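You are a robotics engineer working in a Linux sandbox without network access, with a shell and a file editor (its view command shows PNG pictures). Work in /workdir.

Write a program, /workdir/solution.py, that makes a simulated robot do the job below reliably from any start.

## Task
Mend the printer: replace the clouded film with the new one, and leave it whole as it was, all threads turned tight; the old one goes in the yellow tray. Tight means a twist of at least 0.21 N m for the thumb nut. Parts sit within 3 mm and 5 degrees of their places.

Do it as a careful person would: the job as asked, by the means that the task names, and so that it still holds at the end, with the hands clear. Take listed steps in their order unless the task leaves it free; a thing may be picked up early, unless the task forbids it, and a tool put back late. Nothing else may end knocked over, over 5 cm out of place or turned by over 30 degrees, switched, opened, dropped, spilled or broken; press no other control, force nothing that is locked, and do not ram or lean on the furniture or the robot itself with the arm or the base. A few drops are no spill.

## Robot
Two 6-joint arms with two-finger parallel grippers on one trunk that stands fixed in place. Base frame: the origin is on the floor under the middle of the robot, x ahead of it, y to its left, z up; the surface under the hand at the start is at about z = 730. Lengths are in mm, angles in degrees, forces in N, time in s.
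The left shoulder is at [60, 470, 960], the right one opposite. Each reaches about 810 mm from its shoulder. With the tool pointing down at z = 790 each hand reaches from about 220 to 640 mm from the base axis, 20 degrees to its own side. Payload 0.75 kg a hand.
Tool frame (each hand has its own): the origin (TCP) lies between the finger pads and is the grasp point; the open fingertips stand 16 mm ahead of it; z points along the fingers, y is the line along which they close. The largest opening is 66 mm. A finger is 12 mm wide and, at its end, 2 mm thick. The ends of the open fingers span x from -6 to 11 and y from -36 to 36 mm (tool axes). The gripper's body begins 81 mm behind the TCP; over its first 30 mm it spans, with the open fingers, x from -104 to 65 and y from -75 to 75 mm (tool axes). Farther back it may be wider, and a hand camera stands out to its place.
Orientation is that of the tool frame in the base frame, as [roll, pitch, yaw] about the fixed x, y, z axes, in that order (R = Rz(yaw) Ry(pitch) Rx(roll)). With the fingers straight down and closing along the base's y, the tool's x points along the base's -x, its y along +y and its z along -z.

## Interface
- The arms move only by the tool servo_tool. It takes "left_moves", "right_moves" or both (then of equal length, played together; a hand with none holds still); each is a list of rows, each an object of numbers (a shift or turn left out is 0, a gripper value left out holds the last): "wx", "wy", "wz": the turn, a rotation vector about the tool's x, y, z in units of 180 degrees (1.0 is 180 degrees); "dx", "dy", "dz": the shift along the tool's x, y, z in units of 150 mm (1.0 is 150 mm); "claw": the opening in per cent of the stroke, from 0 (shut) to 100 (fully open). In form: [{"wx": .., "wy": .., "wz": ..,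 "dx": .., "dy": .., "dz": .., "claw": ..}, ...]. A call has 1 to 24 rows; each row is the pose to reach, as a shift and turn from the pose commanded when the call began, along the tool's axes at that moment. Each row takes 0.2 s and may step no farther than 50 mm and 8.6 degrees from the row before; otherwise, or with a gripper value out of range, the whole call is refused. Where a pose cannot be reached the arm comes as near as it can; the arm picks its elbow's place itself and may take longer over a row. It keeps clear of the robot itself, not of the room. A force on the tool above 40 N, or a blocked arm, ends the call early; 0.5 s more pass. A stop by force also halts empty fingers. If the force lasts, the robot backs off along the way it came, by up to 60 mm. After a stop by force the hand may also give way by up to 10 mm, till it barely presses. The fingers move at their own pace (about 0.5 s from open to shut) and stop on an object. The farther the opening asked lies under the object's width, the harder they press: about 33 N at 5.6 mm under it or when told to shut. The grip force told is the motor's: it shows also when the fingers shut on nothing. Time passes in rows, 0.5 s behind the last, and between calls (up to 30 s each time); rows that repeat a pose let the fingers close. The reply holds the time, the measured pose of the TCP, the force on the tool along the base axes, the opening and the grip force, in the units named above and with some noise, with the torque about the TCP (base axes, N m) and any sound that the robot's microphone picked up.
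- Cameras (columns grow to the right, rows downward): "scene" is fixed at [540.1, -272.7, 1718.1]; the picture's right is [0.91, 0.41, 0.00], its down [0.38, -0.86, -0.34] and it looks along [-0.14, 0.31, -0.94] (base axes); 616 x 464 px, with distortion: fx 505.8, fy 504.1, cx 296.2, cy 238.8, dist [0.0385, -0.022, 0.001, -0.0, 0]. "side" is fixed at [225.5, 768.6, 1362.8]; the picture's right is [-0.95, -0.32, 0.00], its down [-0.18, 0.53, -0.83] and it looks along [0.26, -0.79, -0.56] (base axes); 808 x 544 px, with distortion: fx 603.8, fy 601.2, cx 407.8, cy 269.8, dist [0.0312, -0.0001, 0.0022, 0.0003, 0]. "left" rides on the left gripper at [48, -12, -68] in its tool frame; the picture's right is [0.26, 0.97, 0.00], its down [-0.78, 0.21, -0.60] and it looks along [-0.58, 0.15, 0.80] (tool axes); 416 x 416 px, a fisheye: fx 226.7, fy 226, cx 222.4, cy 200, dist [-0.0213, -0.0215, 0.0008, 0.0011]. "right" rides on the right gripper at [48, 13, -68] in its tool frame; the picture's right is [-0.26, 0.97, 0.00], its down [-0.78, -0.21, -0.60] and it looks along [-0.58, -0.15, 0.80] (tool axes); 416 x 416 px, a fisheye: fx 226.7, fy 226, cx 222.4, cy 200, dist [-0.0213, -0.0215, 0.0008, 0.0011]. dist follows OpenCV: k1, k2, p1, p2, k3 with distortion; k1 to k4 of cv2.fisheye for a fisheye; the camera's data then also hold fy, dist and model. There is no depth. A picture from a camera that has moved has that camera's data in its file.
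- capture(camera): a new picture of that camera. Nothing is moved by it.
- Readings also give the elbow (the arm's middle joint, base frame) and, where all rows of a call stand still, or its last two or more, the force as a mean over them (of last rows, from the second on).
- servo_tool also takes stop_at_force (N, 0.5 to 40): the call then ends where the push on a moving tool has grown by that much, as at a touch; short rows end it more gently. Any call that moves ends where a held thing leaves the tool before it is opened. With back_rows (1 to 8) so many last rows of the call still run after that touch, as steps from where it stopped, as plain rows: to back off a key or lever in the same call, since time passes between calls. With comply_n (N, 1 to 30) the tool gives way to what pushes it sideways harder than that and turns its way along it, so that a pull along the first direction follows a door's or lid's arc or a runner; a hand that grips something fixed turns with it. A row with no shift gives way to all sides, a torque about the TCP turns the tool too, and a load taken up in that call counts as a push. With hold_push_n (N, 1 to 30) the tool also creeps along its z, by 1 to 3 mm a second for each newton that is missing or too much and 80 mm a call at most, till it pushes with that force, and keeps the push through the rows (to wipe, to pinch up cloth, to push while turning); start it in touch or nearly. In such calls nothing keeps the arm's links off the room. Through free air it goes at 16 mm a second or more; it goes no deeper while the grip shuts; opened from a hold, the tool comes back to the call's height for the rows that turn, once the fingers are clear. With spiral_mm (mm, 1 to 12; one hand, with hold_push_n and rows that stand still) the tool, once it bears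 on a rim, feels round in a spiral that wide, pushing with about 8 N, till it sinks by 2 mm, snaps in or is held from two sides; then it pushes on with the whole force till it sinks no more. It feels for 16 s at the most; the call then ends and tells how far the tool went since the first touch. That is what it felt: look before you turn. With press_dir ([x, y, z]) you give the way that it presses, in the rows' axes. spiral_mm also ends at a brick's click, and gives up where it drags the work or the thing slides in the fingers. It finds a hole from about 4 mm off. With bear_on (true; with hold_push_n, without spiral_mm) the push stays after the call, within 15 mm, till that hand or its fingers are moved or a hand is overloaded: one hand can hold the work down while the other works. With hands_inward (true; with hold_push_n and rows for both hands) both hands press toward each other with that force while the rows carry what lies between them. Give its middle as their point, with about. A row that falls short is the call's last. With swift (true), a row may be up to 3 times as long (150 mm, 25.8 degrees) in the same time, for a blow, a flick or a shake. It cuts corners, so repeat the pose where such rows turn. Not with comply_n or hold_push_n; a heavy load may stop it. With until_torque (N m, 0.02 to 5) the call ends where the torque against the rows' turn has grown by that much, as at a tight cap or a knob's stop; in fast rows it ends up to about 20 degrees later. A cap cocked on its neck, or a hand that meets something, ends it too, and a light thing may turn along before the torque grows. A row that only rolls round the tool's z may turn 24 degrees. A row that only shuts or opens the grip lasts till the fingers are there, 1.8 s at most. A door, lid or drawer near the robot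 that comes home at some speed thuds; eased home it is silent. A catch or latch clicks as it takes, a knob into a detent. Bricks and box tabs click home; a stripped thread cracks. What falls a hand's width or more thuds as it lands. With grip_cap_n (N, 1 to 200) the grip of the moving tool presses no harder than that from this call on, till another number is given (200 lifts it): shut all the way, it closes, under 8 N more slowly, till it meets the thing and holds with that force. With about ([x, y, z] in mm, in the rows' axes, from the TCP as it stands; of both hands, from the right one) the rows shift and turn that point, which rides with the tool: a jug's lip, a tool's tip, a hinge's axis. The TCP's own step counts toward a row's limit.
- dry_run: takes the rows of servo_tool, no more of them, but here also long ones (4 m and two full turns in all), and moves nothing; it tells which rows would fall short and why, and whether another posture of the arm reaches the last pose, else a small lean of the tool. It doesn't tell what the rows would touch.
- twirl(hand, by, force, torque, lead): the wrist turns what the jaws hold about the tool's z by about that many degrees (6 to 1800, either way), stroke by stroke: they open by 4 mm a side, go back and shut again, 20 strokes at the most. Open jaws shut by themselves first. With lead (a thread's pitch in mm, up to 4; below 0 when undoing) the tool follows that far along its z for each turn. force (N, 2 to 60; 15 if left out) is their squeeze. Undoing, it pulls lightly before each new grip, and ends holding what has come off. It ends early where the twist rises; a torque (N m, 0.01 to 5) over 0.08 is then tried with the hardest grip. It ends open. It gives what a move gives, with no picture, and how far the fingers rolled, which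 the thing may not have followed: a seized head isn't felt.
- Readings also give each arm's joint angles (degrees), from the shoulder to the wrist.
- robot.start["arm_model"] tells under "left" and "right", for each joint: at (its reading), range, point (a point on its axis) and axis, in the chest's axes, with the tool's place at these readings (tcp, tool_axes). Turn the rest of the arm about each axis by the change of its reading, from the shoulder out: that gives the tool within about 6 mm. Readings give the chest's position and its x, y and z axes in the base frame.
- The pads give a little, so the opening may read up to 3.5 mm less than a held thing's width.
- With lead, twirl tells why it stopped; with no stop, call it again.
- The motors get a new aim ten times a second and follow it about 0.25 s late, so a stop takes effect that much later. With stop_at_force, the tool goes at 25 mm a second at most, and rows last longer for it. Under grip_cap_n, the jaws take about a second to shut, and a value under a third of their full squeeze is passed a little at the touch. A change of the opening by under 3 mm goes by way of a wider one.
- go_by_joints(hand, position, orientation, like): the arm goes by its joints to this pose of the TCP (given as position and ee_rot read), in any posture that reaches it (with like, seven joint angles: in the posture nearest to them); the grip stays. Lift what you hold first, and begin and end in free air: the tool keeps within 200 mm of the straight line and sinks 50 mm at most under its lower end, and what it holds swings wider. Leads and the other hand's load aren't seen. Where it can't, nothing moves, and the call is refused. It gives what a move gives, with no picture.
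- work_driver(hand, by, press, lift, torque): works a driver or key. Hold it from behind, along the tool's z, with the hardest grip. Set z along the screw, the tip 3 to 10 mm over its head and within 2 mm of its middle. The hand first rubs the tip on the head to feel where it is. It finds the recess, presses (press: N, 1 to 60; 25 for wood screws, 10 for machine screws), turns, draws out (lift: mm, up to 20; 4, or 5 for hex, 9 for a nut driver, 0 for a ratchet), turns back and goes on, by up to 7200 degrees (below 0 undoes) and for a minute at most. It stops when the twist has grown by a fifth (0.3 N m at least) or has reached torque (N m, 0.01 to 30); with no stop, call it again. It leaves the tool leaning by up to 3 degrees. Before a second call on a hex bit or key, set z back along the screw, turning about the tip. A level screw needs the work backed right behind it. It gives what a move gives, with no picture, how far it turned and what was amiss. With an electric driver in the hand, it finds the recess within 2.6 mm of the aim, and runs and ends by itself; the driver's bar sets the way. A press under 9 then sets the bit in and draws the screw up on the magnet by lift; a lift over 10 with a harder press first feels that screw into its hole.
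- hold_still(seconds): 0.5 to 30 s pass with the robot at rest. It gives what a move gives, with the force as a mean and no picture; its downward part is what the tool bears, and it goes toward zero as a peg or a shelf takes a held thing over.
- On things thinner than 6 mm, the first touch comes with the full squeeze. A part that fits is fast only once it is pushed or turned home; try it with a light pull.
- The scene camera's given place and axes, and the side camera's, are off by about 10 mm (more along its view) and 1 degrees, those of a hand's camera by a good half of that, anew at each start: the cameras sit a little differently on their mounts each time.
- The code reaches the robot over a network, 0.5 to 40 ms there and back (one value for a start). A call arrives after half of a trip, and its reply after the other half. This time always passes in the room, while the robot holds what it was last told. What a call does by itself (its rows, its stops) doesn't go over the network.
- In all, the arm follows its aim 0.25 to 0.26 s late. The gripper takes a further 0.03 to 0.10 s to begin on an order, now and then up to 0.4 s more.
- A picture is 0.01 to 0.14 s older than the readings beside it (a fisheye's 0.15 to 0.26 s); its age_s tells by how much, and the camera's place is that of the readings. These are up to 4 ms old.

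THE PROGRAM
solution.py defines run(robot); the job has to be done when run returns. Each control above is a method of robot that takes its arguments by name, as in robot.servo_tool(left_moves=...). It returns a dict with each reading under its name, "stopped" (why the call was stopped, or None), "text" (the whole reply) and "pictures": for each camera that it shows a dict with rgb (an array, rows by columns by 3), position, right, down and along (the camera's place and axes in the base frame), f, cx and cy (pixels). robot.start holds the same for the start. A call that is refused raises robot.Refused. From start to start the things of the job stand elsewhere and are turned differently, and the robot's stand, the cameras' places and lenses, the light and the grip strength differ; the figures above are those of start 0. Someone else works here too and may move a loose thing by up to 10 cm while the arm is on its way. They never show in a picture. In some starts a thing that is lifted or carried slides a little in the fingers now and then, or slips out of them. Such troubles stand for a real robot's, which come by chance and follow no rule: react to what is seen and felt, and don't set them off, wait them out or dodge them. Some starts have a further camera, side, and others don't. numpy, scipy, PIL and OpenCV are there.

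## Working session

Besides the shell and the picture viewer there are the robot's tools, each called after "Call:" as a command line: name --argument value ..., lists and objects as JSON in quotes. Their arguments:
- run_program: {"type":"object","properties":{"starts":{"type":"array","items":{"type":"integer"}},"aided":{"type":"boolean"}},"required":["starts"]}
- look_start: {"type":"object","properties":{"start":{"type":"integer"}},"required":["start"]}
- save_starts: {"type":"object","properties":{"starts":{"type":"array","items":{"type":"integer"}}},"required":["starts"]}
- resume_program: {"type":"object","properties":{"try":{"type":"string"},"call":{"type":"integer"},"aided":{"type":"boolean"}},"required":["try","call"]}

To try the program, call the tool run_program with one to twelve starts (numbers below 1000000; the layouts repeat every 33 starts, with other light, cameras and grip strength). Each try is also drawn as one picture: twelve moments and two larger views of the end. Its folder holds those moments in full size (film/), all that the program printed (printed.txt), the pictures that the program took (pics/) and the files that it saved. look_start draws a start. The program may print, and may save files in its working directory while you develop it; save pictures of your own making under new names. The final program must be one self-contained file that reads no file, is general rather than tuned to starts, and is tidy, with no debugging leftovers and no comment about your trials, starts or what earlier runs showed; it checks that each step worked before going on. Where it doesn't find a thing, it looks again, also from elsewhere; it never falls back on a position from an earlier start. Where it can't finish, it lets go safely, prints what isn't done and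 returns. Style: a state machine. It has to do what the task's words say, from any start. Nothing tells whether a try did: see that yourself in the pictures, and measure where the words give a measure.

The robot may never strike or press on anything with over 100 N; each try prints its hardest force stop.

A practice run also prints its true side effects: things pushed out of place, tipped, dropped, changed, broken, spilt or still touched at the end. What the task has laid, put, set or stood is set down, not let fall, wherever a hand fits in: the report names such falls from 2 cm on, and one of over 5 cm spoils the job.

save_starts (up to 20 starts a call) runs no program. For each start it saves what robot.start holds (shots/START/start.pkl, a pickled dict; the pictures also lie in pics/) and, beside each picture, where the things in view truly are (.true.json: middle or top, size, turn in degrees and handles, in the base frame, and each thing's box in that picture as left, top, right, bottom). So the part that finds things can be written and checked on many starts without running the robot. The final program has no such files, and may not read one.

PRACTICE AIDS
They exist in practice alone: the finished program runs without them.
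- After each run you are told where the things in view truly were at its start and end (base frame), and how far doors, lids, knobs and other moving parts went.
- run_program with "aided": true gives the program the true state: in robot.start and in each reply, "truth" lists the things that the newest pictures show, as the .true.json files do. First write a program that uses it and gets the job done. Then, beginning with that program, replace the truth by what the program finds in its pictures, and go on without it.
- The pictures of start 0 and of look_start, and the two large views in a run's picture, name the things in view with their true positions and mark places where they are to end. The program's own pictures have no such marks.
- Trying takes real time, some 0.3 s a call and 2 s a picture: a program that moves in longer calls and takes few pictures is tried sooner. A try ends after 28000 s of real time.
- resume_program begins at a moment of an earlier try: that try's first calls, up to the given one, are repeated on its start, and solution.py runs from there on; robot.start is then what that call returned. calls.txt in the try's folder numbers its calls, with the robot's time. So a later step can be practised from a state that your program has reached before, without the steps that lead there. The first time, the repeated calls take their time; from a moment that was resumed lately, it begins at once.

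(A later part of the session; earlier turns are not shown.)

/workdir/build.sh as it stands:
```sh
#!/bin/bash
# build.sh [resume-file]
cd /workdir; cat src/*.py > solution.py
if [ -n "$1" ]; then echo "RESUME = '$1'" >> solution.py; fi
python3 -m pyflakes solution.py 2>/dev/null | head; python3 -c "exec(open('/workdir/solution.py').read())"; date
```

```bash
cd /workdir && cat runs/052_start742/printed.txt; awk '{d=$2-p; p=$2; printf "%s:%.1f%s ", $1, d, substr($4,1,1)} END{print ""}' runs/052_start742/calls.txt | fold -w 220; cat src/70_job.py | wc -l
```

```text
The new film is in, both thumb nuts are tight, and the clouded film lies in the tray.
1:3.1s 2:0.8g 3:1.0s 4:0.0c 5:1.2s 6:0.0c 7:2.0s 8:0.8g 9:1.0s 10:0.0c 11:1.2s 12:0.0c 13:0.1c 14:4.5s 15:0.0c 16:2.5s 17:0.0c 18:3.0s 19:0.0c 20:2.9s 21:3.6s 22:0.0c 23:2.4s 24:0.0c 25:3.1s 26:0.0c 27:3.8s 28:0.1c 29:6.
1s 30:0.0c 31:2.2s 32:0.0c 33:1.4s 34:3.6s 35:3.5s 36:0.1c 37:1.3s 38:0.9s 39:3.6s 40:3.5s 41:0.0c 42:1.4s 43:1.3s 44:3.4s 45:3.6s 46:0.0c 47:1.2s 48:0.7s 49:0.9s 50:3.6s 51:3.5s 52:0.1c 53:1.3s 54:3.8s 55:3.5s 56:0.0c 5
7:1.3s 58:0.8s 59:0.8s 60:0.9s 61:3.6s 62:3.5s 63:0.0c 64:1.3s 65:0.7s 66:0.9s 67:3.4s 68:3.5s 69:0.0c 70:1.4s 71:3.5s 72:3.6s 73:0.0c 74:1.2s 75:0.8s 76:0.8s 77:0.9s 78:3.6s 79:3.3s 80:0.0c 81:1.4s 82:3.6s 83:3.5s 84:0.
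1c 85:1.1s 86:0.7s 87:0.8s 88:1.3s 89:3.4s 90:3.5s 91:0.0c 92:1.3s 93:0.8s 94:0.9s 95:3.6s 96:3.5s 97:0.0c 98:1.3s 99:0.7s 100:1.0s 101:3.5s 102:3.6s 103:0.0c 104:1.2s 105:0.9s 106:3.4s 107:3.5s 108:0.1c 109:1.1s 110:0.9
s 111:3.4s 112:3.5s 113:0.1c 114:1.1s 115:0.8s 116:0.8s 117:0.9s 118:3.6s 119:3.5s 120:0.0c 121:1.4s 122:3.6s 123:3.5s 124:0.1c 125:1.4s 126:3.5s 127:3.5s 128:0.1c 129:1.2s 130:0.9s 131:3.4s 132:0.7s 133:0.8s 134:1.3s 13
5:0.9s 136:0.1c 137:4.5s 138:0.1c 139:1.6s 140:0.7s 141:0.8s 142:0.7s 143:1.4s 144:0.7s 145:0.9s 146:2.0s 147:0.0c 148:0.3c 149:4.9s 150:3.6s 151:0.0c 152:2.1s 153:0.0c 154:1.3s 155:3.3s 156:4.3s 157:0.1c 158:1.3s 159:3.
5s 160:4.2s 161:0.0c 162:1.4s 163:3.3s 164:4.2s 165:0.0c 166:1.1s 167:0.8s 168:0.9s 169:3.4s 170:4.3s 171:0.1c 172:1.7s 173:3.6s 174:4.1s 175:0.1c 176:1.3s 177:3.4s 178:4.1s 179:0.1c 180:1.3s 181:3.3s 182:4.2s 183:0.0c 1
84:1.4s 185:1.5s 186:0.7s 187:0.8s 188:1.3s 189:1.0s 190:0.0c 191:5.5s 192:0.0c 193:1.8s 194:0.7s 195:0.7s 196:0.8s 197:1.3s 198:0.8s 199:0.9s 200:2.0s 201:0.0c 202:0.2c 203:5.8s 204:0.0c 205:2.3s 206:0.0c 207:1.9s 208:1
.0s 209:1.3s 210:1.3s 211:1.4s 212:1.5s 213:1.4s 214:1.3s 215:1.4s 216:1.3s 217:1.4s 218:0.0c 219:5.9s 220:0.0c 221:1.5s 222:0.8s 223:0.7s 224:0.8s 225:1.3s 226:0.7s 227:1.0s 228:1.9s 229:0.1c 230:0.9c 231:3.9s 232:3.7s 
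233:0.0c 234:2.1s 235:0.0c 236:1.8s 237:0.8s 238:0.7s 239:0.8s 240:0.9s 241:1.4s 242:1.3s 243:1.3s 244:1.4s 245:1.3s 246:1.4s 247:1.3s 248:1.3s 249:1.4s 250:0.0c 251:5.7s 252:0.0c 253:2.3s 254:1.5s 255:0.7s 256:0.8s 257:
0.7s 258:0.8s 259:1.3s 260:0.8s 261:0.9s 262:1.9s 263:0.1c 264:0.3c 265:7.1s 266:3.6s 267:0.0c 268:4.1s 269:0.1c 270:3.6s 271:0.8s 272:0.7s 273:0.8s 274:0.9s 275:1.7s 276:0.1c 277:6.8s 278:3.5s 279:0.1c 280:1.1s 281:0.8s
 282:0.7s 283:0.7s 284:0.8s 285:0.0c 286:1.1s 287:0.7s 288:0.8s 289:0.7s 290:0.7s 291:0.1c 292:1.1s 293:1.3s 294:1.4s 295:1.3s 296:1.4s 297:1.3s 298:1.4s 299:1.3s 300:1.3s 301:0.8s 302:0.0c 303:1.2s 304:0.9s 305:2.0s 306
:0.0c 307:0.5c 308:8.1s 309:0.0c 310:2.9s 311:0.1c 312:2.7s 313:0.8s 314:0.9s 315:1.8s 316:0.0c 317:5.3s 318:0.1c 319:1.0s 320:1.0s 321:0.7s 322:0.8s 323:0.8s 324:0.0c 325:1.2s 326:0.7s 327:0.8s 328:0.7s 329:0.7s 330:0.9
s 331:0.7s 332:0.8s 333:1.3s 334:0.0c 335:1.1s 336:0.9s 337:2.0s 338:0.0c 339:0.4c 340:5.7s 341:0.1c 342:3.7s 343:0.0c 344:1.4c 345:5.7s 346:3.2s 347:0.0c 348:2.1s 349:0.0c 350:1.8s 351:0.9s 352:1.7s 353:0.1c 354:5.5s 35
5:2.4s 356:0.0c 357:1.8s 358:0.0c 359:1.2s 360:0.7s 361:0.8s 362:0.0c 363:4.4s 364:0.1c 365:4.6s 366:0.1c 367:1.1s 368:0.8s 369:0.9s 370:3.6s 371:4.1s 372:0.0c 373:1.4s 374:3.5s 375:3.9s 376:0.0c 377:1.4s 378:3.3s 379:4.
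4s 380:0.0c 381:1.3s 382:3.6s 383:4.1s 384:0.1c 385:1.1s 386:0.8s 387:0.7s 388:1.0s 389:3.5s 390:4.3s 391:0.1c 392:1.3s 393:3.0s 394:0.7s 395:1.0s 396:1.5s 397:0.0c 398:0.4c 399:5.4s 400:3.5s 401:0.0c 402:2.3s 403:0.0c 4
04:1.8s 405:1.0s 406:1.7s 407:0.0c 408:3.3s 409:0.0c 410:1.7s 411:0.9s 412:0.7s 413:0.8s 414:0.8s 415:0.0c 416:1.1s 417:0.7s 418:0.8s 419:0.7s 420:0.8s 421:0.0c 422:1.0s 423:1.4s 424:1.4s 425:0.0c 426:5.7s 427:0.8g 428:0
.7s 429:0.0c 430:4.4s 431:0.1c 432:3.9s 433:0.0c 434:1.3s 435:4.0s 436:0.0c 437:4.0s 438:0.0c 439:1.3s 440:3.8s 441:0.0c 442:4.0s 443:0.0c 444:1.3s 445:3.4s 446:3.5s 447:0.1c 448:1.1s 449:0.7s 450:0.8s 451:0.9s 452:3.4s 
453:3.5s 454:0.1c 455:1.4s 456:3.4s 457:3.6s 458:0.0c 459:1.4s 460:3.3s 461:3.6s 462:0.0c 463:1.4s 464:3.3s 465:3.8s 466:0.0c 467:1.1s 468:1.0s 469:3.3s 470:3.6s 471:0.0c 472:1.1s 473:1.0s 474:3.4s 475:3.6s 476:0.0c 477:
1.3s 478:3.4s 479:3.5s 480:0.0c 481:1.2s 482:0.9s 483:3.4s 484:3.5s 485:0.0c 486:1.4s 487:3.3s 488:3.6s 489:0.0c 490:1.1s 491:1.0s 492:3.3s 493:3.6s 494:0.0c 495:2.0s 496:3.3s 497:3.6s 498:0.0c 499:1.1s 500:0.9s 501:3.4s
 502:3.5s 503:0.1c 504:1.1s 505:0.7s 506:0.9s 507:0.7s 508:0.7s 509:1.0s 510:3.5s 511:3.6s 512:0.0c 513:1.1s 514:0.9s 515:0.9s 516:3.2s 517:3.6s 518:0.0c 519:1.3s 520:0.7s 521:0.9s 522:0.8s 523:0.7s 524:0.8s 525:0.7s 526
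:0.7s 527:0.8s 528:0.7s 529:1.0s 530:1.5s 531:0.0c 532:0.5c 533:6.1s 534:3.0s 535:0.7g 536:0.0c 537:2.2s 538:0.0c 539:1.2s 540:0.9s 541:0.7s 542:0.8s 543:0.7s 544:0.8s 545:0.7s 546:0.8s 547:1.0s 548:0.7s 549:0.8s 550:0.7
s 551:0.8s 552:0.9s 553:1.5s 554:0.1c 555:0.4c 556:4.9s 557:0.0c 558:3.7s 559:0.0c 
503
```

```bash
cd /workdir && cat src/70_job.py
```

```text
# ---------------------------------------------------------------------------
# The job
# ---------------------------------------------------------------------------

THREAD, PITCH, PILOT = 6 * 360, 1.0, 3.0
# The torque reading that counts as tight, grip by grip; it keeps a margin over 0.21 N m for the wrist's friction.
TIGHT_READINGS = (0.46, 0.46, 0.46, 0.43, 0.4, 0.37, 0.34)
LEAN_FRICTION = 0.003
NUT_OPENING = 41
MOST_STROKES, MOST_TROUBLES, MOST_STATES = 45, 8, 200


class Job:
    """A state machine: each state is a method that returns the next state, and any trouble leads to recover."""

    def __init__(self, robot):
        self.link = Link(robot)
        self.world = World(self.link)
        self.planner = Planner(self.world)
        self.resting, self.calibrated = set(), set()
        self.arm = self.thing = self.goal = self.plan = None
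        self.troubles = Counter()

    def run(self):
        state = self.decide
        state = LOG.pop('first', state)  #DBG
        for _ in range(MOST_STATES):
            checkpoint(self, state)  #DBG
            if state.__name__ in globals().get('STOP_AT', ()) and (self.troubles or globals().get('ANYWAY')): return  #DBG
            try:
                state = state()
            except (Trouble, np.linalg.LinAlgError) as trouble:
                trace('TROUBLE', trouble)  #DBG
                print(f"{state.__name__}: {trouble}")
                self.troubles[self.thing] += 1
                if sum(self.troubles.values()) > globals().get('STOP_AFTER', 99): return checkpoint(self, self.recover)  #DBG
                state = self.recover if self.troubles[self.thing] <= MOST_TROUBLES else self.give_up
            if state is None:
                return
        self.give_up()

    # Moves that several states share

    @staticmethod
    def rest_pose(arm, yaw=0):
        return shift(400, arm.side * 500, 1080) @ turn_z(arm.side * yaw) @ turn_y(-55) @ DOWN

    def rest(self, *arms):
        for arm in arms:
            if arm not in self.resting:
                arm.drive(self.planner.route(arm, self.rest_pose(arm), arm.width))
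                arm.fix_command()
                self.resting.add(arm)

    def travel(self, arm, T, opening=None):
        self.rest(*[other for other in self.link.arms if other is not arm])
        self.resting.discard(arm)
        self.arm = arm
        arm.drive(self.planner.route(arm, T, opening or arm.width), rest=2, width=opening)
        arm.fix_command()

    def close_on(self, arm, width):
        arm.set_opening(0)
        trace('  grip', arm.width, arm.get('grip_force'))  #DBG
        if not arm.grips(width):
            raise Trouble(f"the fingers shut to {arm.width} mm, not on the {self.thing.name}")

    def let_go(self, arm):
        arm.relax()
        arm.set_opening(min(arm.width + 12, FULL_OPEN))

    def look_at_load(self, arm, at_printer=False):
        if not self.world.measure_held(self.world.look(arm, at_printer), self.thing):
            raise Trouble(f"the {self.thing.name} does not show in the hand")

    # Choosing what comes next

    def open_steps(self):
        """What is left to do, in order: (thing, where it goes), with None for the table."""
        world = self.world
        stack = [world.new_film, world.frame, *world.nuts[::-1]]
        steps = [(part, world.printer) for part in stack if not part.seated]
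        steps += [(part, world.printer) for part in stack if part.seated and not part.fast]
        if not world.in_tray(world.old_film):
            steps.insert(0, (world.old_film, world.tray))
        elif world.old_film.fallen:
            steps.append((world.old_film, world.tray))
        lowest = min([part.seat[2, 3] for part in stack if not part.mounted] + [FRAME_TOP])
        in_the_way = world.strays()[:1] + [part for part in stack[::-1] if part.mounted and part.seat[2, 3] > lowest]
        return [(part, world.tray if part is world.old_film else None) for part in in_the_way] + steps

    def decide(self):
        world = self.world
        if any(arm.mount is None for arm in self.link.arms):
            return self.calibrate_cameras
        if world.printer is None or world.printer.lost:
            return self.find_printer
        if len(self.calibrated) < 2:
            return self.calibrate_arm
        world.survey()
        steps = self.open_steps()
        if not steps:
            return self.inspect
        (self.thing, self.goal), self.plan = steps[0], None
        for thing in world.strays()[:1] or world.things:
            if thing.lost:
                self.thing = thing
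                return self.find
        if self.thing.shape is not NUT or not self.thing.mounted:
            return self.pick
        if self.goal is None:
            return self.unscrew
        return self.tighten if self.thing.seated else self.screw_on

    # Getting to know the scene

    def calibrate_cameras(self):
        """Find each hand camera's place on its hand from the outline of the fingers."""
        for arm in self.link.arms:
            best = 0.5
            for yaw in (0, -25, 25):
                arm.drive(arm.through([arm.q, arm.joints_for(self.rest_pose(arm, yaw))], 55, 16))
                arm.fix_command()
                shots = []
                for width in (FULL_OPEN, 48):
                    arm.set_opening(width, rest=1)
                    shots.append((self.link.capture(arm.name, False), arm.width))
                mount, quality = fit_mount(shots, inv(arm.pose) @ shots[-1][0].pose)
                trace('  mount', arm.name, quality, mount[:3, 3])  #DBG
                if quality >= best:
                    arm.mount, best = mount, quality
                if best > 0.85:
                    break
            self.resting.add(arm)
            if arm.mount is None:
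                raise Trouble(f"the {arm.name} camera does not show its fingers")
        return self.decide

    def find_printer(self):
        """Look from above, and failing that from each hand in turn."""
        self.rest(*self.link.arms)
        self.calibrated.clear()
        if self.world.find_printer(self.link.capture("scene")):
            return self.decide
        for arm in self.link.arms:
            home = arm.q
            high = shift(300, arm.side * 130, 1060) @ turn_z(arm.side * -30) @ DOWN
            arm.drive(arm.through([home, arm.joints_for(high)], 55, 16), rest=2, width=FULL_OPEN)
            view = self.link.capture(arm.name)
            arm.drive(arm.through([arm.q, home], 55, 16))
            if self.world.find_printer(view):
                return self.decide
        raise Trouble("the printer is not in sight")

    def calibrate_arm(self):
        """Learn the offsets of one arm's joints from three views of the printer."""
        arm = next(arm for arm in self.link.arms[::-1] if arm not in self.calibrated)
        for index, place in enumerate(((150, 190, 0, 30), (110, 110, -20, 10), (110, 120, 30, -30))):
            self.travel(arm, self.planner.lookout(arm, self.world.printer.pose[:3, 3], *place), FULL_OPEN)
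            self.world.look(arm, True, index == 0)
        self.rest(arm)
        self.calibrated.add(arm)
        return self.decide

    def find(self):
        """Look for a lost thing from above, then from the hands: where it was seen last, and all over the mat."""
        world, thing = self.world, self.thing
        self.rest(*self.link.arms)
        guesses = [thing.pose] if world.search(world.overview(), thing) else []
        thing.lost = True
        points = [] if thing.local is None else [thing.pose[:3, 3]] * 2
        points += list(apply(world.printer.pose, [(0, 0, 0), (-140, 0, -DECK), (-30, -240, -DECK), (-30, 240, -DECK)]))
        for index, point in enumerate(points):
            arm = self.link.arm_near(point)
            self.travel(arm, self.planner.lookout(arm, point, 30, 170, 0, 60 * (index % 2)), FULL_OPEN)
            if world.search(world.look(arm), thing, guesses, tumbled=True):
                return self.decide
        raise Trouble(f"the {thing.name} is not in sight")

    # Moving one part

    def pick(self):
        """Come down on the part, looking twice whether it is still there, and lift it."""
        world, thing = self.world, self.thing
        self.plan = arm, grip, _, _ = self.planner.plan(thing, self.goal)
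        mounted, planned = thing.mounted, thing.pose
        self.travel(arm, backed_off(planned @ grip.tool, HOVER), grip.width + 14)
        for height in (18, 0):
            view = world.look(arm, mounted)
            if not (mounted or world.locate(view, thing)):
                raise Trouble(f"the {thing.name} is not where it was")
            change = untwist(inv(planned) @ thing.pose)
            if norm(change[:3]) > 15 or norm(change[3:]) > (16 if thing.shape is NUT else 8):
                raise Trouble(f"the {thing.name} has moved")
            arm.move(backed_off(thing.pose @ grip.tool, height), pace=10, rest=1)
        arm.settle(thing.pose @ grip.tool, side=0.8)
        if norm((arm.pose - thing.pose @ grip.tool)[:3, 3]) > 8:
            raise Trouble(f"the fingers do not get round the {thing.name}")
        self.close_on(arm, grip.width)
        may_catch = mounted or thing in world.strays()
        thing.put(thing.pose, arm)
        under_platform = PLATFORM_EDGE + 12 - apply(thing.pose, thing.shape.points)[:, 0].min()
        if under_platform > 0:
            arm.move(shift(under_platform, 0, 7) @ arm.pose, pace=10, free=False)
        if not may_catch:
            arm.rise(35, free=False, rest=1)
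        elif not arm.slide(STUD_TOP + 12, step=6, most_lag=11):
            raise Trouble(f"the {thing.name} does not come free")
        self.look_at_load(arm)
        if world.on_studs(thing):
            raise Trouble(f"the {thing.name} still hangs on a stud")
        return self.mount if self.plan.parent is world.printer else self.set_down

    def set_down(self):
        """Lower the part onto the table or into the tray until it bears, let go, and see where it lies."""
        world, thing = self.world, self.thing
        arm, _, parent, target = self.plan

        def tool(height):
            return shift(z=height) @ (target if parent is None else parent.pose @ target) @ inv(thing.local)

        self.travel(arm, tool(45 if parent else 35))
        view = world.look(arm)
        seen = world.measure_held(view, thing)
        if parent:
            planned = parent.pose
            if not world.locate(view, parent) or norm(untwist(inv(planned) @ parent.pose)) > 25:
                raise Trouble("the tray has moved")
            arm.settle(tool(40), side=2, height=6)
        if seen:
            arm.move(tool(14), pace=10, free=False)
        if arm.slide(tool(-20)[2, 3] - arm.pose[2, 3], step=5):
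            raise Trouble(f"nothing bears the {thing.name}")
        if seen and arm.pose[2, 3] > tool(9)[2, 3]:
            raise Trouble(f"something lies under the {thing.name}")
        self.let_go(arm)
        thing.put(thing.pose)
        thing.fallen = tilt_of(target) > 45
        arm.rise(HOVER, rest=1)
        if not world.locate(world.look(arm), thing):
            raise Trouble(f"the {thing.name} is not where it was set down")
        if parent and not world.in_tray(thing):
            raise Trouble(f"the {thing.name} is not all in the tray")
        return self.decide

    def over_studs(self, height):
        """The tool's pose that holds the part level, with its holes at a height over the studs' tips."""
        return self.world.printer.pose @ levelled(self.plan.target, STUD_TOP + height) @ inv(self.thing.local)

    def hole_offsets(self):
        """Look where each of the held part's holes is, from the tip of its stud."""
        self.look_at_load(self.arm)
        tips = apply(levelled(self.plan.target, STUD_TOP), self.thing.holes)
        offsets = apply(inv(self.world.printer.pose) @ self.thing.pose, self.thing.holes) - tips
        trace('  offsets', offsets.ravel(), 'lean', lean_of(self.thing.pose)[:2])  #DBG
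        return offsets

    def mount(self):
        """Bring the part's holes close over the studs by sight."""
        arm, thing = self.plan.arm, self.thing
        self.travel(arm, self.over_studs(24))
        self.look_at_load(arm, True)
        for height in (7, 4, 4):
            arm.settle(self.over_studs(height), side=0.5, height=2, point=thing.local[:3, 3])
            offsets = self.hole_offsets()
            if norm(offsets[:, :2]).max() < 0.8 and offsets[:, 2].max() < 7:
                break
        return self.lower_on_studs

    def lower_on_studs(self):
        """Lower the part by feel. Where it catches, stir it; where that fails, back off and aim again."""
        world, arm, thing = self.world, self.arm, self.thing
        is_nut = thing.shape is NUT
        bottom = -PILOT if is_nut else thing.seat[2, 3] - STUD_TOP
        for attempt in range(7):
            arm.slide(self.over_studs(bottom - 3)[2, 3] - arm.pose[2, 3], step=5)
            depth = self.hole_offsets()[:, 2].max()
            if depth < bottom + (1.5 if is_nut else 3):
                break
            trace('  caught', attempt)  #DBG
            if attempt % 2:
                arm.move(self.over_studs(depth + 5), free=False)
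                arm.settle(self.over_studs(depth + 3), height=2, point=thing.local[:3, 3])
            elif is_nut and (attempt > 2 or tilt_of(arm.pose @ DOWN) > 15):
                arm.feel_for_hole()
            else:
                arm.stir(self.over_studs(depth), *((5, 0) if is_nut else (4, 1)))
        else:
            raise Trouble(f"the {thing.name} does not go down on the studs")
        if is_nut:
            thing.put(thing.pose, world.printer)
            thing.undone, thing.fast = THREAD, False
            return self.screw_on
        self.let_go(arm)
        thing.put(world.printer.pose @ thing.seat)
        arm.rise(HOVER, rest=1)
        if not (world.locate(world.look(arm), thing) and thing.mounted):
            raise Trouble(f"the {thing.name} is not down in its place")
        return self.decide

    # Turning a nut

    def nut_tool(self, strokes, yaw, firm=False):
        """The tool's pose around the nut on its stud."""
        return self.world.printer.pose @ shift(*self.thing.local[:3, 3]) @ nut_grip(yaw, strokes.lean, firm).tool

    def tool_yaw(self, strokes):
        yaw = yaw_of(inv(self.world.printer.pose) @ strokes.arm.pose @ DOWN)
        middle = (strokes.low + strokes.high) / 2
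        return middle + wrap(yaw - middle)

    def look_at_nut(self, arm):
        """See how the nut is turned, and check the count of its turns against its height."""
        nut = self.thing
        nut.local = shift(*nut.seat[:2, 3], nut.local[2, 3]) @ turn_z(yaw_of(nut.local))
        if not self.world.measure(self.world.look(arm, True), nut, (2, 2, 2, 0.5, 0.5, 20), (shift(), turn_z(15))):
            nut.lost = True
            raise Trouble(f"the {nut.name} does not show on its stud")
        gap = nut.local[2, 3] - FRAME_TOP
        nut.undone = np.clip(nut.undone, 360 * (gap - 2) / PITCH, 360 * (gap + 2) / PITCH)

    def swing(self, strokes, angle, pace, rise=0.0, press=0.0, firm=False):
        """Rows of joint angles that turn the hand about the stud."""
        arm, yaw = strokes.arm, self.tool_yaw(strokes)
        shares = eased(abs(angle) / pace) if strokes.lean else np.linspace(0, 1, int(abs(angle) / pace) + 2)[1:]
        path = [arm.joints_for(shift(z=rise * f - press) @ self.nut_tool(strokes, yaw + angle * f, firm))
                for f in shares]
        return arm.q + np.array(path) - arm.joints_for(self.nut_tool(strokes, yaw, firm))

    def grip_flats(self, strokes, near, firm=False):
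        """Bring the open fingers to a pair of the nut's flats close to a yaw, and shut on them."""
        def flats(yaw):
            return yaw + (yaw_of(self.thing.local) - yaw) % 30 - 15

        arm = strokes.arm
        yaw = flats(np.clip(near, strokes.low + 15, strokes.high - 15))
        if norm((arm.pose - self.nut_tool(strokes, self.tool_yaw(strokes)))[:3, 3]) < 8:
            path = self.swing(strokes, yaw - self.tool_yaw(strokes), 14 if strokes.lean else 23)
            arm.drive(path, rest=2, width=NUT_OPENING)
        else:
            self.travel(arm, shift(z=25) @ self.nut_tool(strokes, yaw), NUT_OPENING)
            self.look_at_nut(arm)
            arm.move(self.nut_tool(strokes, yaw), pace=10, rest=1)
        self.look_at_nut(arm)
        arm.settle(self.nut_tool(strokes, np.clip(flats(yaw), strokes.low, strokes.high), firm), side=1.0, roll=5)
        self.close_on(arm, NUT_WIDTH)

    def turn_nut(self, strokes, angle, press=0.0, firm=False, rest=0):
        nut, rise = self.thing, PITCH * angle / 360
        nut.local, nut.undone, nut.fast = nut.local @ shift(z=rise) @ turn_z(angle), nut.undone + angle, False
        path = self.swing(strokes, angle, 10 if strokes.lean or firm else 23, rise, press, firm)
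        strokes.arm.drive(path, rest, free=False)
        trace('   turned %.0f to %.0f' % (angle, nut.undone), 'z %.1f' % nut.local[2, 3], strokes.arm.get('contact_force'), strokes.arm.get('torque'), strokes.arm.width, (inv(self.nut_tool(strokes, self.tool_yaw(strokes), firm)) @ strokes.arm.pose)[:3, 3], round(self.tool_yaw(strokes), 1))  #DBG

    def leave_nut(self, arm):
        self.let_go(arm)
        arm.rise(25, rest=1)
        self.look_at_nut(arm)

    def unscrew(self):
        """Turn the nut up stroke by stroke, and lift it off once it is past the thread's end."""
        nut, strokes = self.thing, self.planner.strokes(self.thing)
        arm = strokes.arm
        for _ in range(MOST_STROKES):
            self.grip_flats(strokes, strokes.low)
            self.turn_nut(strokes, np.clip(THREAD + 120 - nut.undone, 30, strokes.high - self.tool_yaw(strokes)))
            if nut.undone > THREAD + 60:
                break
        else:
            raise Trouble(f"the {nut.name} does not come up its thread")
        nut.put(nut.pose, arm)
        if not arm.slide(12, step=4, most_lag=8):
            nut.undone = THREAD - 200
            raise Trouble(f"the {nut.name} does not come off")
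        arm.rise(10, rest=1)
        self.look_at_load(arm)
        self.plan = self.planner.plan(nut, None)
        return self.set_down

    def screw_on(self):
        """Run the nut down its thread to its seat. Tightening waits until both nuts are there."""
        nut, strokes = self.thing, self.planner.strokes(self.thing, self.plan and self.plan.grip)
        nut.undone = min(nut.undone, THREAD)
        for stroke in range(MOST_STROKES):
            if all(each.seated for each in self.world.nuts):
                return self.tighten
            if nut.seated:
                self.leave_nut(strokes.arm)
                return self.decide
            if stroke or not strokes.arm.grips(NUT_WIDTH):
                self.grip_flats(strokes, strokes.high)
            angle = min(self.tool_yaw(strokes) - strokes.low, nut.undone - 10)
            if nut.undone > THREAD - 300:
                self.start_thread(strokes, -angle)
            else:
                self.turn_nut(strokes, -angle)
        raise Trouble(f"the {nut.name} does not go down its thread")

    def start_thread(self, strokes, angle):
        """Press the nut down while turning it, and see that it is still on its stud before the fingers open.

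        A hand that leans because the nut has slid in it stops short of the tower.
        """
        nut, arm = self.thing, strokes.arm
        in_hand, obstacles = inv(arm.pose) @ nut.pose, self.planner.obstacles(nut)
        rooms = [self.planner.room(arm.pose_at(q), arm.width, obstacles) for q in self.swing(strokes, angle, 6)]
        trace('  least room %.1f' % min(rooms), 'tilt %.1f' % tilt_of(inv(self.nut_tool(strokes, self.tool_yaw(strokes))) @ arm.pose))  #DBG
        if min(rooms) < 4:
            angle *= 0.85 * np.argmax(np.less(rooms, 4)) / len(rooms)
        self.turn_nut(strokes, angle, press=4.0, rest=2)
        nut.put(arm.pose @ in_hand, arm)
        self.look_at_load(arm)
        trace('  started', (inv(self.world.printer.pose @ nut.seat) @ nut.pose)[:3, 3])  #DBG
        if not self.world.on_studs(nut):
            raise Trouble(f"the {nut.name} has come off its stud")
        nut.put(nut.pose, self.world.printer)

    def tighten(self):
        """Turn on in small steps until the torque is high; grip anew when the fingers begin to slip."""
        nut, strokes = self.thing, self.planner.strokes(self.thing)
        arm = strokes.arm
        for tight in TIGHT_READINGS:
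            self.grip_flats(strokes, (strokes.low + strokes.high) / 2 + 55, firm=True)
            torques, width, end = [0.0], arm.width, max(self.tool_yaw(strokes) - 80, strokes.low + 6)
            while self.tool_yaw(strokes) > end and abs(arm.width - width) < 0.6:
                self.turn_nut(strokes, -6, firm=True)
                torques.append(arm.get("torque")[2] - LEAN_FRICTION * strokes.lean)
                if np.mean(torques[-2:]) > tight:
                    trace('  tight at', nut.undone, tight, np.array(torques))  #DBG
                    nut.undone, nut.fast = 0.0, True
                    self.leave_nut(arm)
                    return self.decide
            trace('  not tight at', nut.undone, tight, np.array(torques))  #DBG
        raise Trouble(f"the {nut.name} does not get tight")

    # Ending, and going on after trouble

    def inspect(self):
        """Look the printer over and take the hands away."""
        world = self.world
        arm = self.link.arm_near(world.printer.pose[:3, 3])
        parts = [world.frame, *world.nuts]
        for yaw in (45, -20):
            self.travel(arm, self.planner.lookout(arm, world.printer.pose[:3, 3], 40, 140, 0, yaw), FULL_OPEN)
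            view = world.look(arm, True)
            parts = [part for part in parts if not (world.locate(view, part) and part.mounted)]
            if not parts:
                break
        else:
            raise Trouble(f"the {parts[0].name} does not show in its place")
        self.rest(*self.link.arms)
        world.survey()
        if self.open_steps():
            raise Trouble("a part has left its place")
        print("The new film is in, both thumb nuts are tight, and the clouded film lies in the tray.")

    def recover(self):
        """Stop pressing. Carry on with a part that is still held clear of the studs; else let go and back off."""
        arm, world = self.arm, self.world
        if arm is None or arm in self.resting:
            return self.decide
        self.planner.tried += [self.plan] if self.plan else []
        arm.relax()
        load = world.held_by(arm)
        if load and arm.width > 3 and arm.get("grip_force") > 8:
            world.measure_held(world.look(arm), load)
            if not world.on_studs(load) and arm.slide(20, step=7, most_lag=11):
                arm.fix_command()
                seen = world.measure_held(world.look(arm), load)
                world.survey()
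                onward = seen and self.troubles[load] % 3 and not world.tray.lost
                self.plan = self.planner.plan(load, self.goal if onward else None)
                return self.mount if self.plan.parent is world.printer else self.set_down
            arm.slide(-STUD_TOP, step=5)
        self.let_go(arm)
        if load:
            load.put(load.pose)
            load.lost = load.fallen = True
        arm.rise(30, free=False)
        arm.fix_command()
        return self.decide

    def give_up(self):
        """Lower what is held until it bears, let go, take the hands away and tell what is not done."""
        arm, world = self.arm, self.world
        steps = self.open_steps() if world.printer else []
        if arm and arm not in self.resting:
            with suppress(Trouble):
                if world.held_by(arm) and arm.width > 3:
                    arm.slide(world.table - arm.pose[2, 3], step=8)
            with suppress(Trouble):
                self.let_go(arm)
                arm.rise(30, free=False)
                self.rest(arm)
        print("The printer is not mended.")
        for thing in dict.fromkeys(thing for thing, _ in steps):
            what = {OLD_FILM: "laid in the tray", NUT: "screwed on tight"}.get(thing.shape, "fitted")
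            print(f"Not done: the {thing.name} is not {what}.")


def run(robot):
    if dev_run(robot): return  #DBG
    Job(robot).run()
```

```bash
cd /workdir && export OMP_NUM_THREADS=1 OPENBLAS_NUM_THREADS=1 && ./build.sh && cat src/90_dbg.py | head -80
```

```text
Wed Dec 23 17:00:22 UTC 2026
def snap(world, view):  #DBG
    if LOG.get('f'): pickle.dump(dict(tint=world.link.tints.get(view.camera), pic=view.picture, cam=view.camera, pose=view.pose, free=np.packbits(view.free > 0), state=LOG.get('state'), printer=world.printer.pose, things={t.name: t.pose for t in world.things}, arms={a.name: (a.q, a.error, a.mount, a.width) for a in world.link.arms}, truth=LOG.get('truth')), open(f'snap{view.n:04d}.pkl', 'wb'))  #DBG
def versus(world, thing, T):  #DBG
    name = {'frame': 'vat frame', 'tray': 'yellow tray'}.get(thing.name, 'thumb nut' if 'nut' in thing.name else thing.name)  #DBG
    c = apply(T, (thing.shape.low + thing.shape.high) / 2)  #DBG
    ts = [t for t in LOG.get('truth') or [] if t['name'] == name and 'centre' in t]  #DBG
    if not ts: return ''  #DBG
    t = min(ts, key=lambda t: norm(c - t['centre']))  #DBG
    return 'err %s %.0f tilt %s' % (np.round(c - t['centre'], 1), (yaw_of(T) - 90 - t['yaw'] + thing.period / 2) % thing.period - thing.period / 2, t['tilt'])  #DBG
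CLASSES = 'Job Link Arm Chain World Printer Thing Planner Grip Shape Plan Strokes'.split()  #DBG
SHARED = 'NUT FRAME OLD_FILM NEW_FILM TRAY NUT_GRIPS FRAME_GRIPS FILM_GRIPS'.split()  #DBG
def dev_drop(arm, path):  #DBG
    job = LOG.get('job'); load = job and job.world.held_by(arm)  #DBG
    if not load or LOG.get('dropping') or not globals().get('DROPS'): return  #DBG
    rng = LOG.setdefault('rng', np.random.default_rng(int(abs(arm.link.robot.start['pictures']['scene']['f']) * 1000)))  #DBG
    key = load.name + (' on' if job.goal is job.world.printer else ' off')  #DBG
    if key not in DROPS: return  #DBG
    d = LOG.setdefault('drops', {}).setdefault(key, dict(left=rng.uniform(25, 50) if rng.random() < 0.5 else rng.uniform(50, 260)))  #DBG
    if d['left'] < 0: return  #DBG
    last = arm.pose  #DBG
    for i, q in enumerate(path):  #DBG
        T = arm.pose_at(q); d['left'] -= norm((T - last)[:3, 3]); last = T  #DBG
        if d['left'] < 0:  #DBG
            LOG['dropping'] = True; arm.drive(path[:i + 1], free=False); trace('DROP', key, (inv(job.world.printer.pose) @ load.pose)[:3, 3])  #DBG
            arm.set_opening(arm.width + 5, rest=1); arm.set_opening(0); LOG['dropping'] = False  #DBG
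            raise Trouble('test drop')  #DBG
def checkpoint(job, state):  #DBG
    LOG['job'] = job  #DBG
    LOG['state'] = state.__name__ + (' ' + job.thing.name if job.thing else '')  #DBG
    trace('STATE', LOG['state'], 'cpu %.0f' % time.process_time())  #DBG
    if not LOG.get('f'): return  #DBG
    class P(pickle.Pickler):  #DBG
        def persistent_id(self, o):  #DBG
            if o is job.link.robot: return 'robot'  #DBG
            if o is job.link.reading: return 'reading'  #DBG
            return next((n for n in CLASSES + SHARED if globals()[n] is o), None)  #DBG
    with open('job%04d.pkl' % LOG['calls'], 'wb') as f: P(f).dump((job, state.__name__, LOG['calls']))  #DBG
    pickle.dump(LOG.get('moves'), open('moves.pkl', 'wb'))  #DBG
def load_job(path, robot):  #DBG
    reading = dict(robot.start)  #DBG
    class U(pickle.Unpickler):  #DBG
        def persistent_load(self, n): return robot if n == 'robot' else reading if n == 'reading' else globals()[n]  #DBG
    j = U(open(path, 'rb')).load()  #DBG
    for t in j[0].world.things: t.__dict__ = {**Thing('', t.shape, 1).__dict__, **t.__dict__}  #DBG
    j[0].link.__dict__.setdefault('tints', {c: np.ones(3, np.float32) for c in ('left', 'right', 'scene')})  #DBG
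    j[0].planner.__dict__.setdefault('tried', [])  #DBG
    j[0].world.printer and j[0].world.printer.__dict__.setdefault('lost', False)  #DBG
    return j  #DBG
def dev_run(robot):  #DBG
    LOG['f'] = open('log.txt', 'w')  #DBG
    if not globals().get('RESUME'): return False  #DBG
    job, state, LOG['calls'] = min((load_job('/workdir/runs/' + p, robot) for p in RESUME.split()), key=lambda j: sum(norm(a.q - np.delete(a.get('joint angles'), 2)) for a in j[0].link.arms))  #DBG
    job.planner.__dict__.setdefault("tried", []); job.troubles.clear()  #DBG
    state = globals().get('PATCH', lambda j: None)(job) or state  #DBG
    LOG['first'] = getattr(job, state); job.run()  #DBG
    return True  #DBG
def watch(arm):  #DBG
    job = LOG['job']; w = job.world; load = w.held_by(arm); keep = load.local, w.printer.x.copy(), w.printer.P.copy(), [a.error for a in job.link.arms]  #DBG
    w.measure_held(w.look(arm), load); trace('      seen', untwist(inv(w.printer.pose @ load.seat) @ load.pose), 'in hand', untwist(inv(keep[0]) @ load.local))  #DBG
    load.local, w.printer.x, w.printer.P = keep[:3]  #DBG
    for a, e in zip(job.link.arms, keep[3]): a.error = e  #DBG
def lean_of(T):  #DBG
    """The level rotation vector that tips the vertical into T's z axis."""  #DBG
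    z = T[:3, 2]  #DBG
    side = np.hypot(z[0], z[1])  #DBG
    return np.array([-z[1], z[0], 0]) * np.degrees(np.arctan2(side, z[2])) / max(side, 1e-9)  #DBG
```

Call:
run_program --starts '[742,736]' --aided true

```text
start 742: the program ran to its end; ended at 846 s after 553 calls; force stops 0; side effects: none; picture: runs/053_start742/film.png
truly, at the start (base frame, mm): new film middle [388.0, -398.0, 740.0], turned 74.0 degrees; vat frame middle [433.0, -75.0, 809.0], turned -90.0 degrees; thumb nut middle [433.0, 11.0, 832.0], turned -90.0 degrees; thumb nut middle [433.0, -161.0, 832.0], turned -90.0 degrees; clouded film middle [423.0, -75.0, 800.0], turned -90.0 degrees; yellow tray top [405.0, 175.0, 734.0], turned -90.0 degrees; small printer middle [455.0, -75.0, 837.0], turned -90.0 degrees; yellow tray middle [405.0, 175.0, 742.0], turned -90.0 degrees; vat film leaflet middle [693.0, 227.0, 863.0], turned -96.0 degrees
truly, at the end (base frame, mm): new film middle [423.0, -75.0, 800.0], turned -90.0 degrees; vat frame middle [432.0, -75.0, 809.0], turned -90.0 degrees; thumb nut middle [432.0, 12.0, 832.0], turned -3.0 degrees; thumb nut middle [433.0, -160.0, 832.0], turned 65.0 degrees; clouded film middle [408.0, 170.0, 744.0], turned -180.0 degrees; yellow tray top [405.0, 175.0, 734.0], turned -90.0 degrees; printed van middle [335.0, 465.0, 739.0], turned 10.0 degrees; magnet tin middle [455.0, 460.0, 738.0], turned -98.0 degrees; brown parts box right side middle [383.0, 566.0, 731.0], turned to 0.0 degrees (shut 90.0, open 0.0); brown parts box right back ear middle [467.0, 566.0, 731.0], turned to 0.0 degrees (shut 90.0, open 0.0); brown parts box right front ear middle [296.0, 566.0, 731.0], turned to -0.0 degrees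 (shut 90.0, open 0.0); deckhouse middle [460.0, -648.0, 747.0], turned -95.0 degrees; ballast block middle [380.0, -675.0, 739.0], turned -82.0 degrees; brown parts box right lid wing middle [549.0, 577.0, 731.0], turned to 0.0 degrees (shut 90.0, open 0.0); brown parts box middle [383.0, 670.0, 731.0], turned -90.0 degrees; towing bollard middle [545.0, -605.0, 743.0], turned -98.0 degrees
truly, parts that move: brown parts box right side turns from 90 (shut) to 0 (open) degrees: 0 at the start, 0 to 0 on the way, 0 at the end; brown parts box right back ear turns from 90 (shut) to 0 (open) degrees: 0 at the start, 0 to 0 on the way, 0 at the end; brown parts box right front ear turns from 90 (shut) to 0 (open) degrees: -0 at the start, -0 to -0 on the way, -0 at the end; brown parts box right lid wing turns from 90 (shut) to 0 (open) degrees: 0 at the start, 0 to 0 on the way, 0 at the end; brown parts box back wall turns from 90 (shut) to 0 (open) degrees: -0 at the start, -0 to -0 on the way, -0 at the end; brown parts box front wall turns from 90 (shut) to 0 (open) degrees: -0 at the start, -0 to -0 on the way, -0 at the end
The new film is in, both thumb nuts are tight, and the clouded film lies in the tray.

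start 736: the program ran to its end; ended at 957 s after 669 calls; force stops 0; side effects: none; picture: runs/053_start736/film.png
truly, at the start (base frame, mm): new film middle [412.0, -337.0, 740.0], turned 29.0 degrees; vat frame middle [483.0, -75.0, 809.0], turned -90.0 degrees; thumb nut middle [483.0, 11.0, 832.0], turned -90.0 degrees; thumb nut middle [483.0, -161.0, 832.0], turned -90.0 degrees; clouded film middle [473.0, -75.0, 800.0], turned -90.0 degrees; yellow tray top [455.0, 175.0, 734.0], turned -90.0 degrees; small printer middle [505.0, -75.0, 837.0], turned -90.0 degrees; yellow tray middle [455.0, 175.0, 742.0], turned -90.0 degrees
truly, at the end (base frame, mm): new film middle [472.0, -73.0, 800.0], turned -90.0 degrees; vat frame middle [483.0, -74.0, 809.0], turned -90.0 degrees; thumb nut middle [482.0, 12.0, 832.0], turned -50.0 degrees; thumb nut middle [483.0, -160.0, 832.0], turned 64.0 degrees; clouded film middle [457.0, 176.0, 744.0], turned 0.0 degrees; yellow tray top [455.0, 175.0, 734.0], turned -90.0 degrees; printed van middle [385.0, 465.0, 739.0], turned 10.0 degrees; brown parts box right side middle [433.0, 566.0, 731.0], turned to 0.0 degrees (shut 90.0, open 0.0); magnet tin middle [505.0, 460.0, 738.0], turned -98.0 degrees; brown parts box right back ear middle [517.0, 566.0, 731.0], turned to 0.0 degrees (shut 90.0, open 0.0); deckhouse middle [510.0, -648.0, 747.0], turned -95.0 degrees; ballast block middle [430.0, -675.0, 739.0], turned -82.0 degrees; towing bollard middle [595.0, -605.0, 743.0], turned -98.0 degrees; brown parts box back wall middle [518.0, 670.0, 731.0], turned to -0.0 degrees (shut 90.0, open 0.0); brown parts box right lid wing middle [599.0, 577.0, 731.0], turned to 0.0 degrees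 (shut 90.0, open 0.0); towing winch middle [600.0, -685.0, 744.0], turned -80.0 degrees
truly, parts that move: brown parts box right side turns from 90 (shut) to 0 (open) degrees: 0 at the start, 0 to 0 on the way, 0 at the end; brown parts box right front ear turns from 90 (shut) to 0 (open) degrees: -0 at the start, -0 to -0 on the way, -0 at the end; brown parts box right back ear turns from 90 (shut) to 0 (open) degrees: 0 at the start, 0 to 0 on the way, 0 at the end; brown parts box front wall turns from 90 (shut) to 0 (open) degrees: -0 at the start, -0 to -0 on the way, -0 at the end; brown parts box wall top turns from 90 (shut) to 0 (open) degrees: -0 at the start, -0 to -0 on the way, -0 at the end; brown parts box inner wall turns from 90 (shut) to 0 (open) degrees: 0 at the start, 0 to 0 on the way, 0 at the end; brown parts box back wall turns from 90 (shut) to 0 (open) degrees: -0 at the start, -0 to -0 on the way, -0 at the end; brown parts box right lid wing turns from 90 (shut) to 0 (open) degrees: 0 at the start, 0 to 0 on the way, 0 at the end
screw_on: the left thumb nut has come off its stud
The new film is in, both thumb nuts are tight, and the clouded film lies in the tray.
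```

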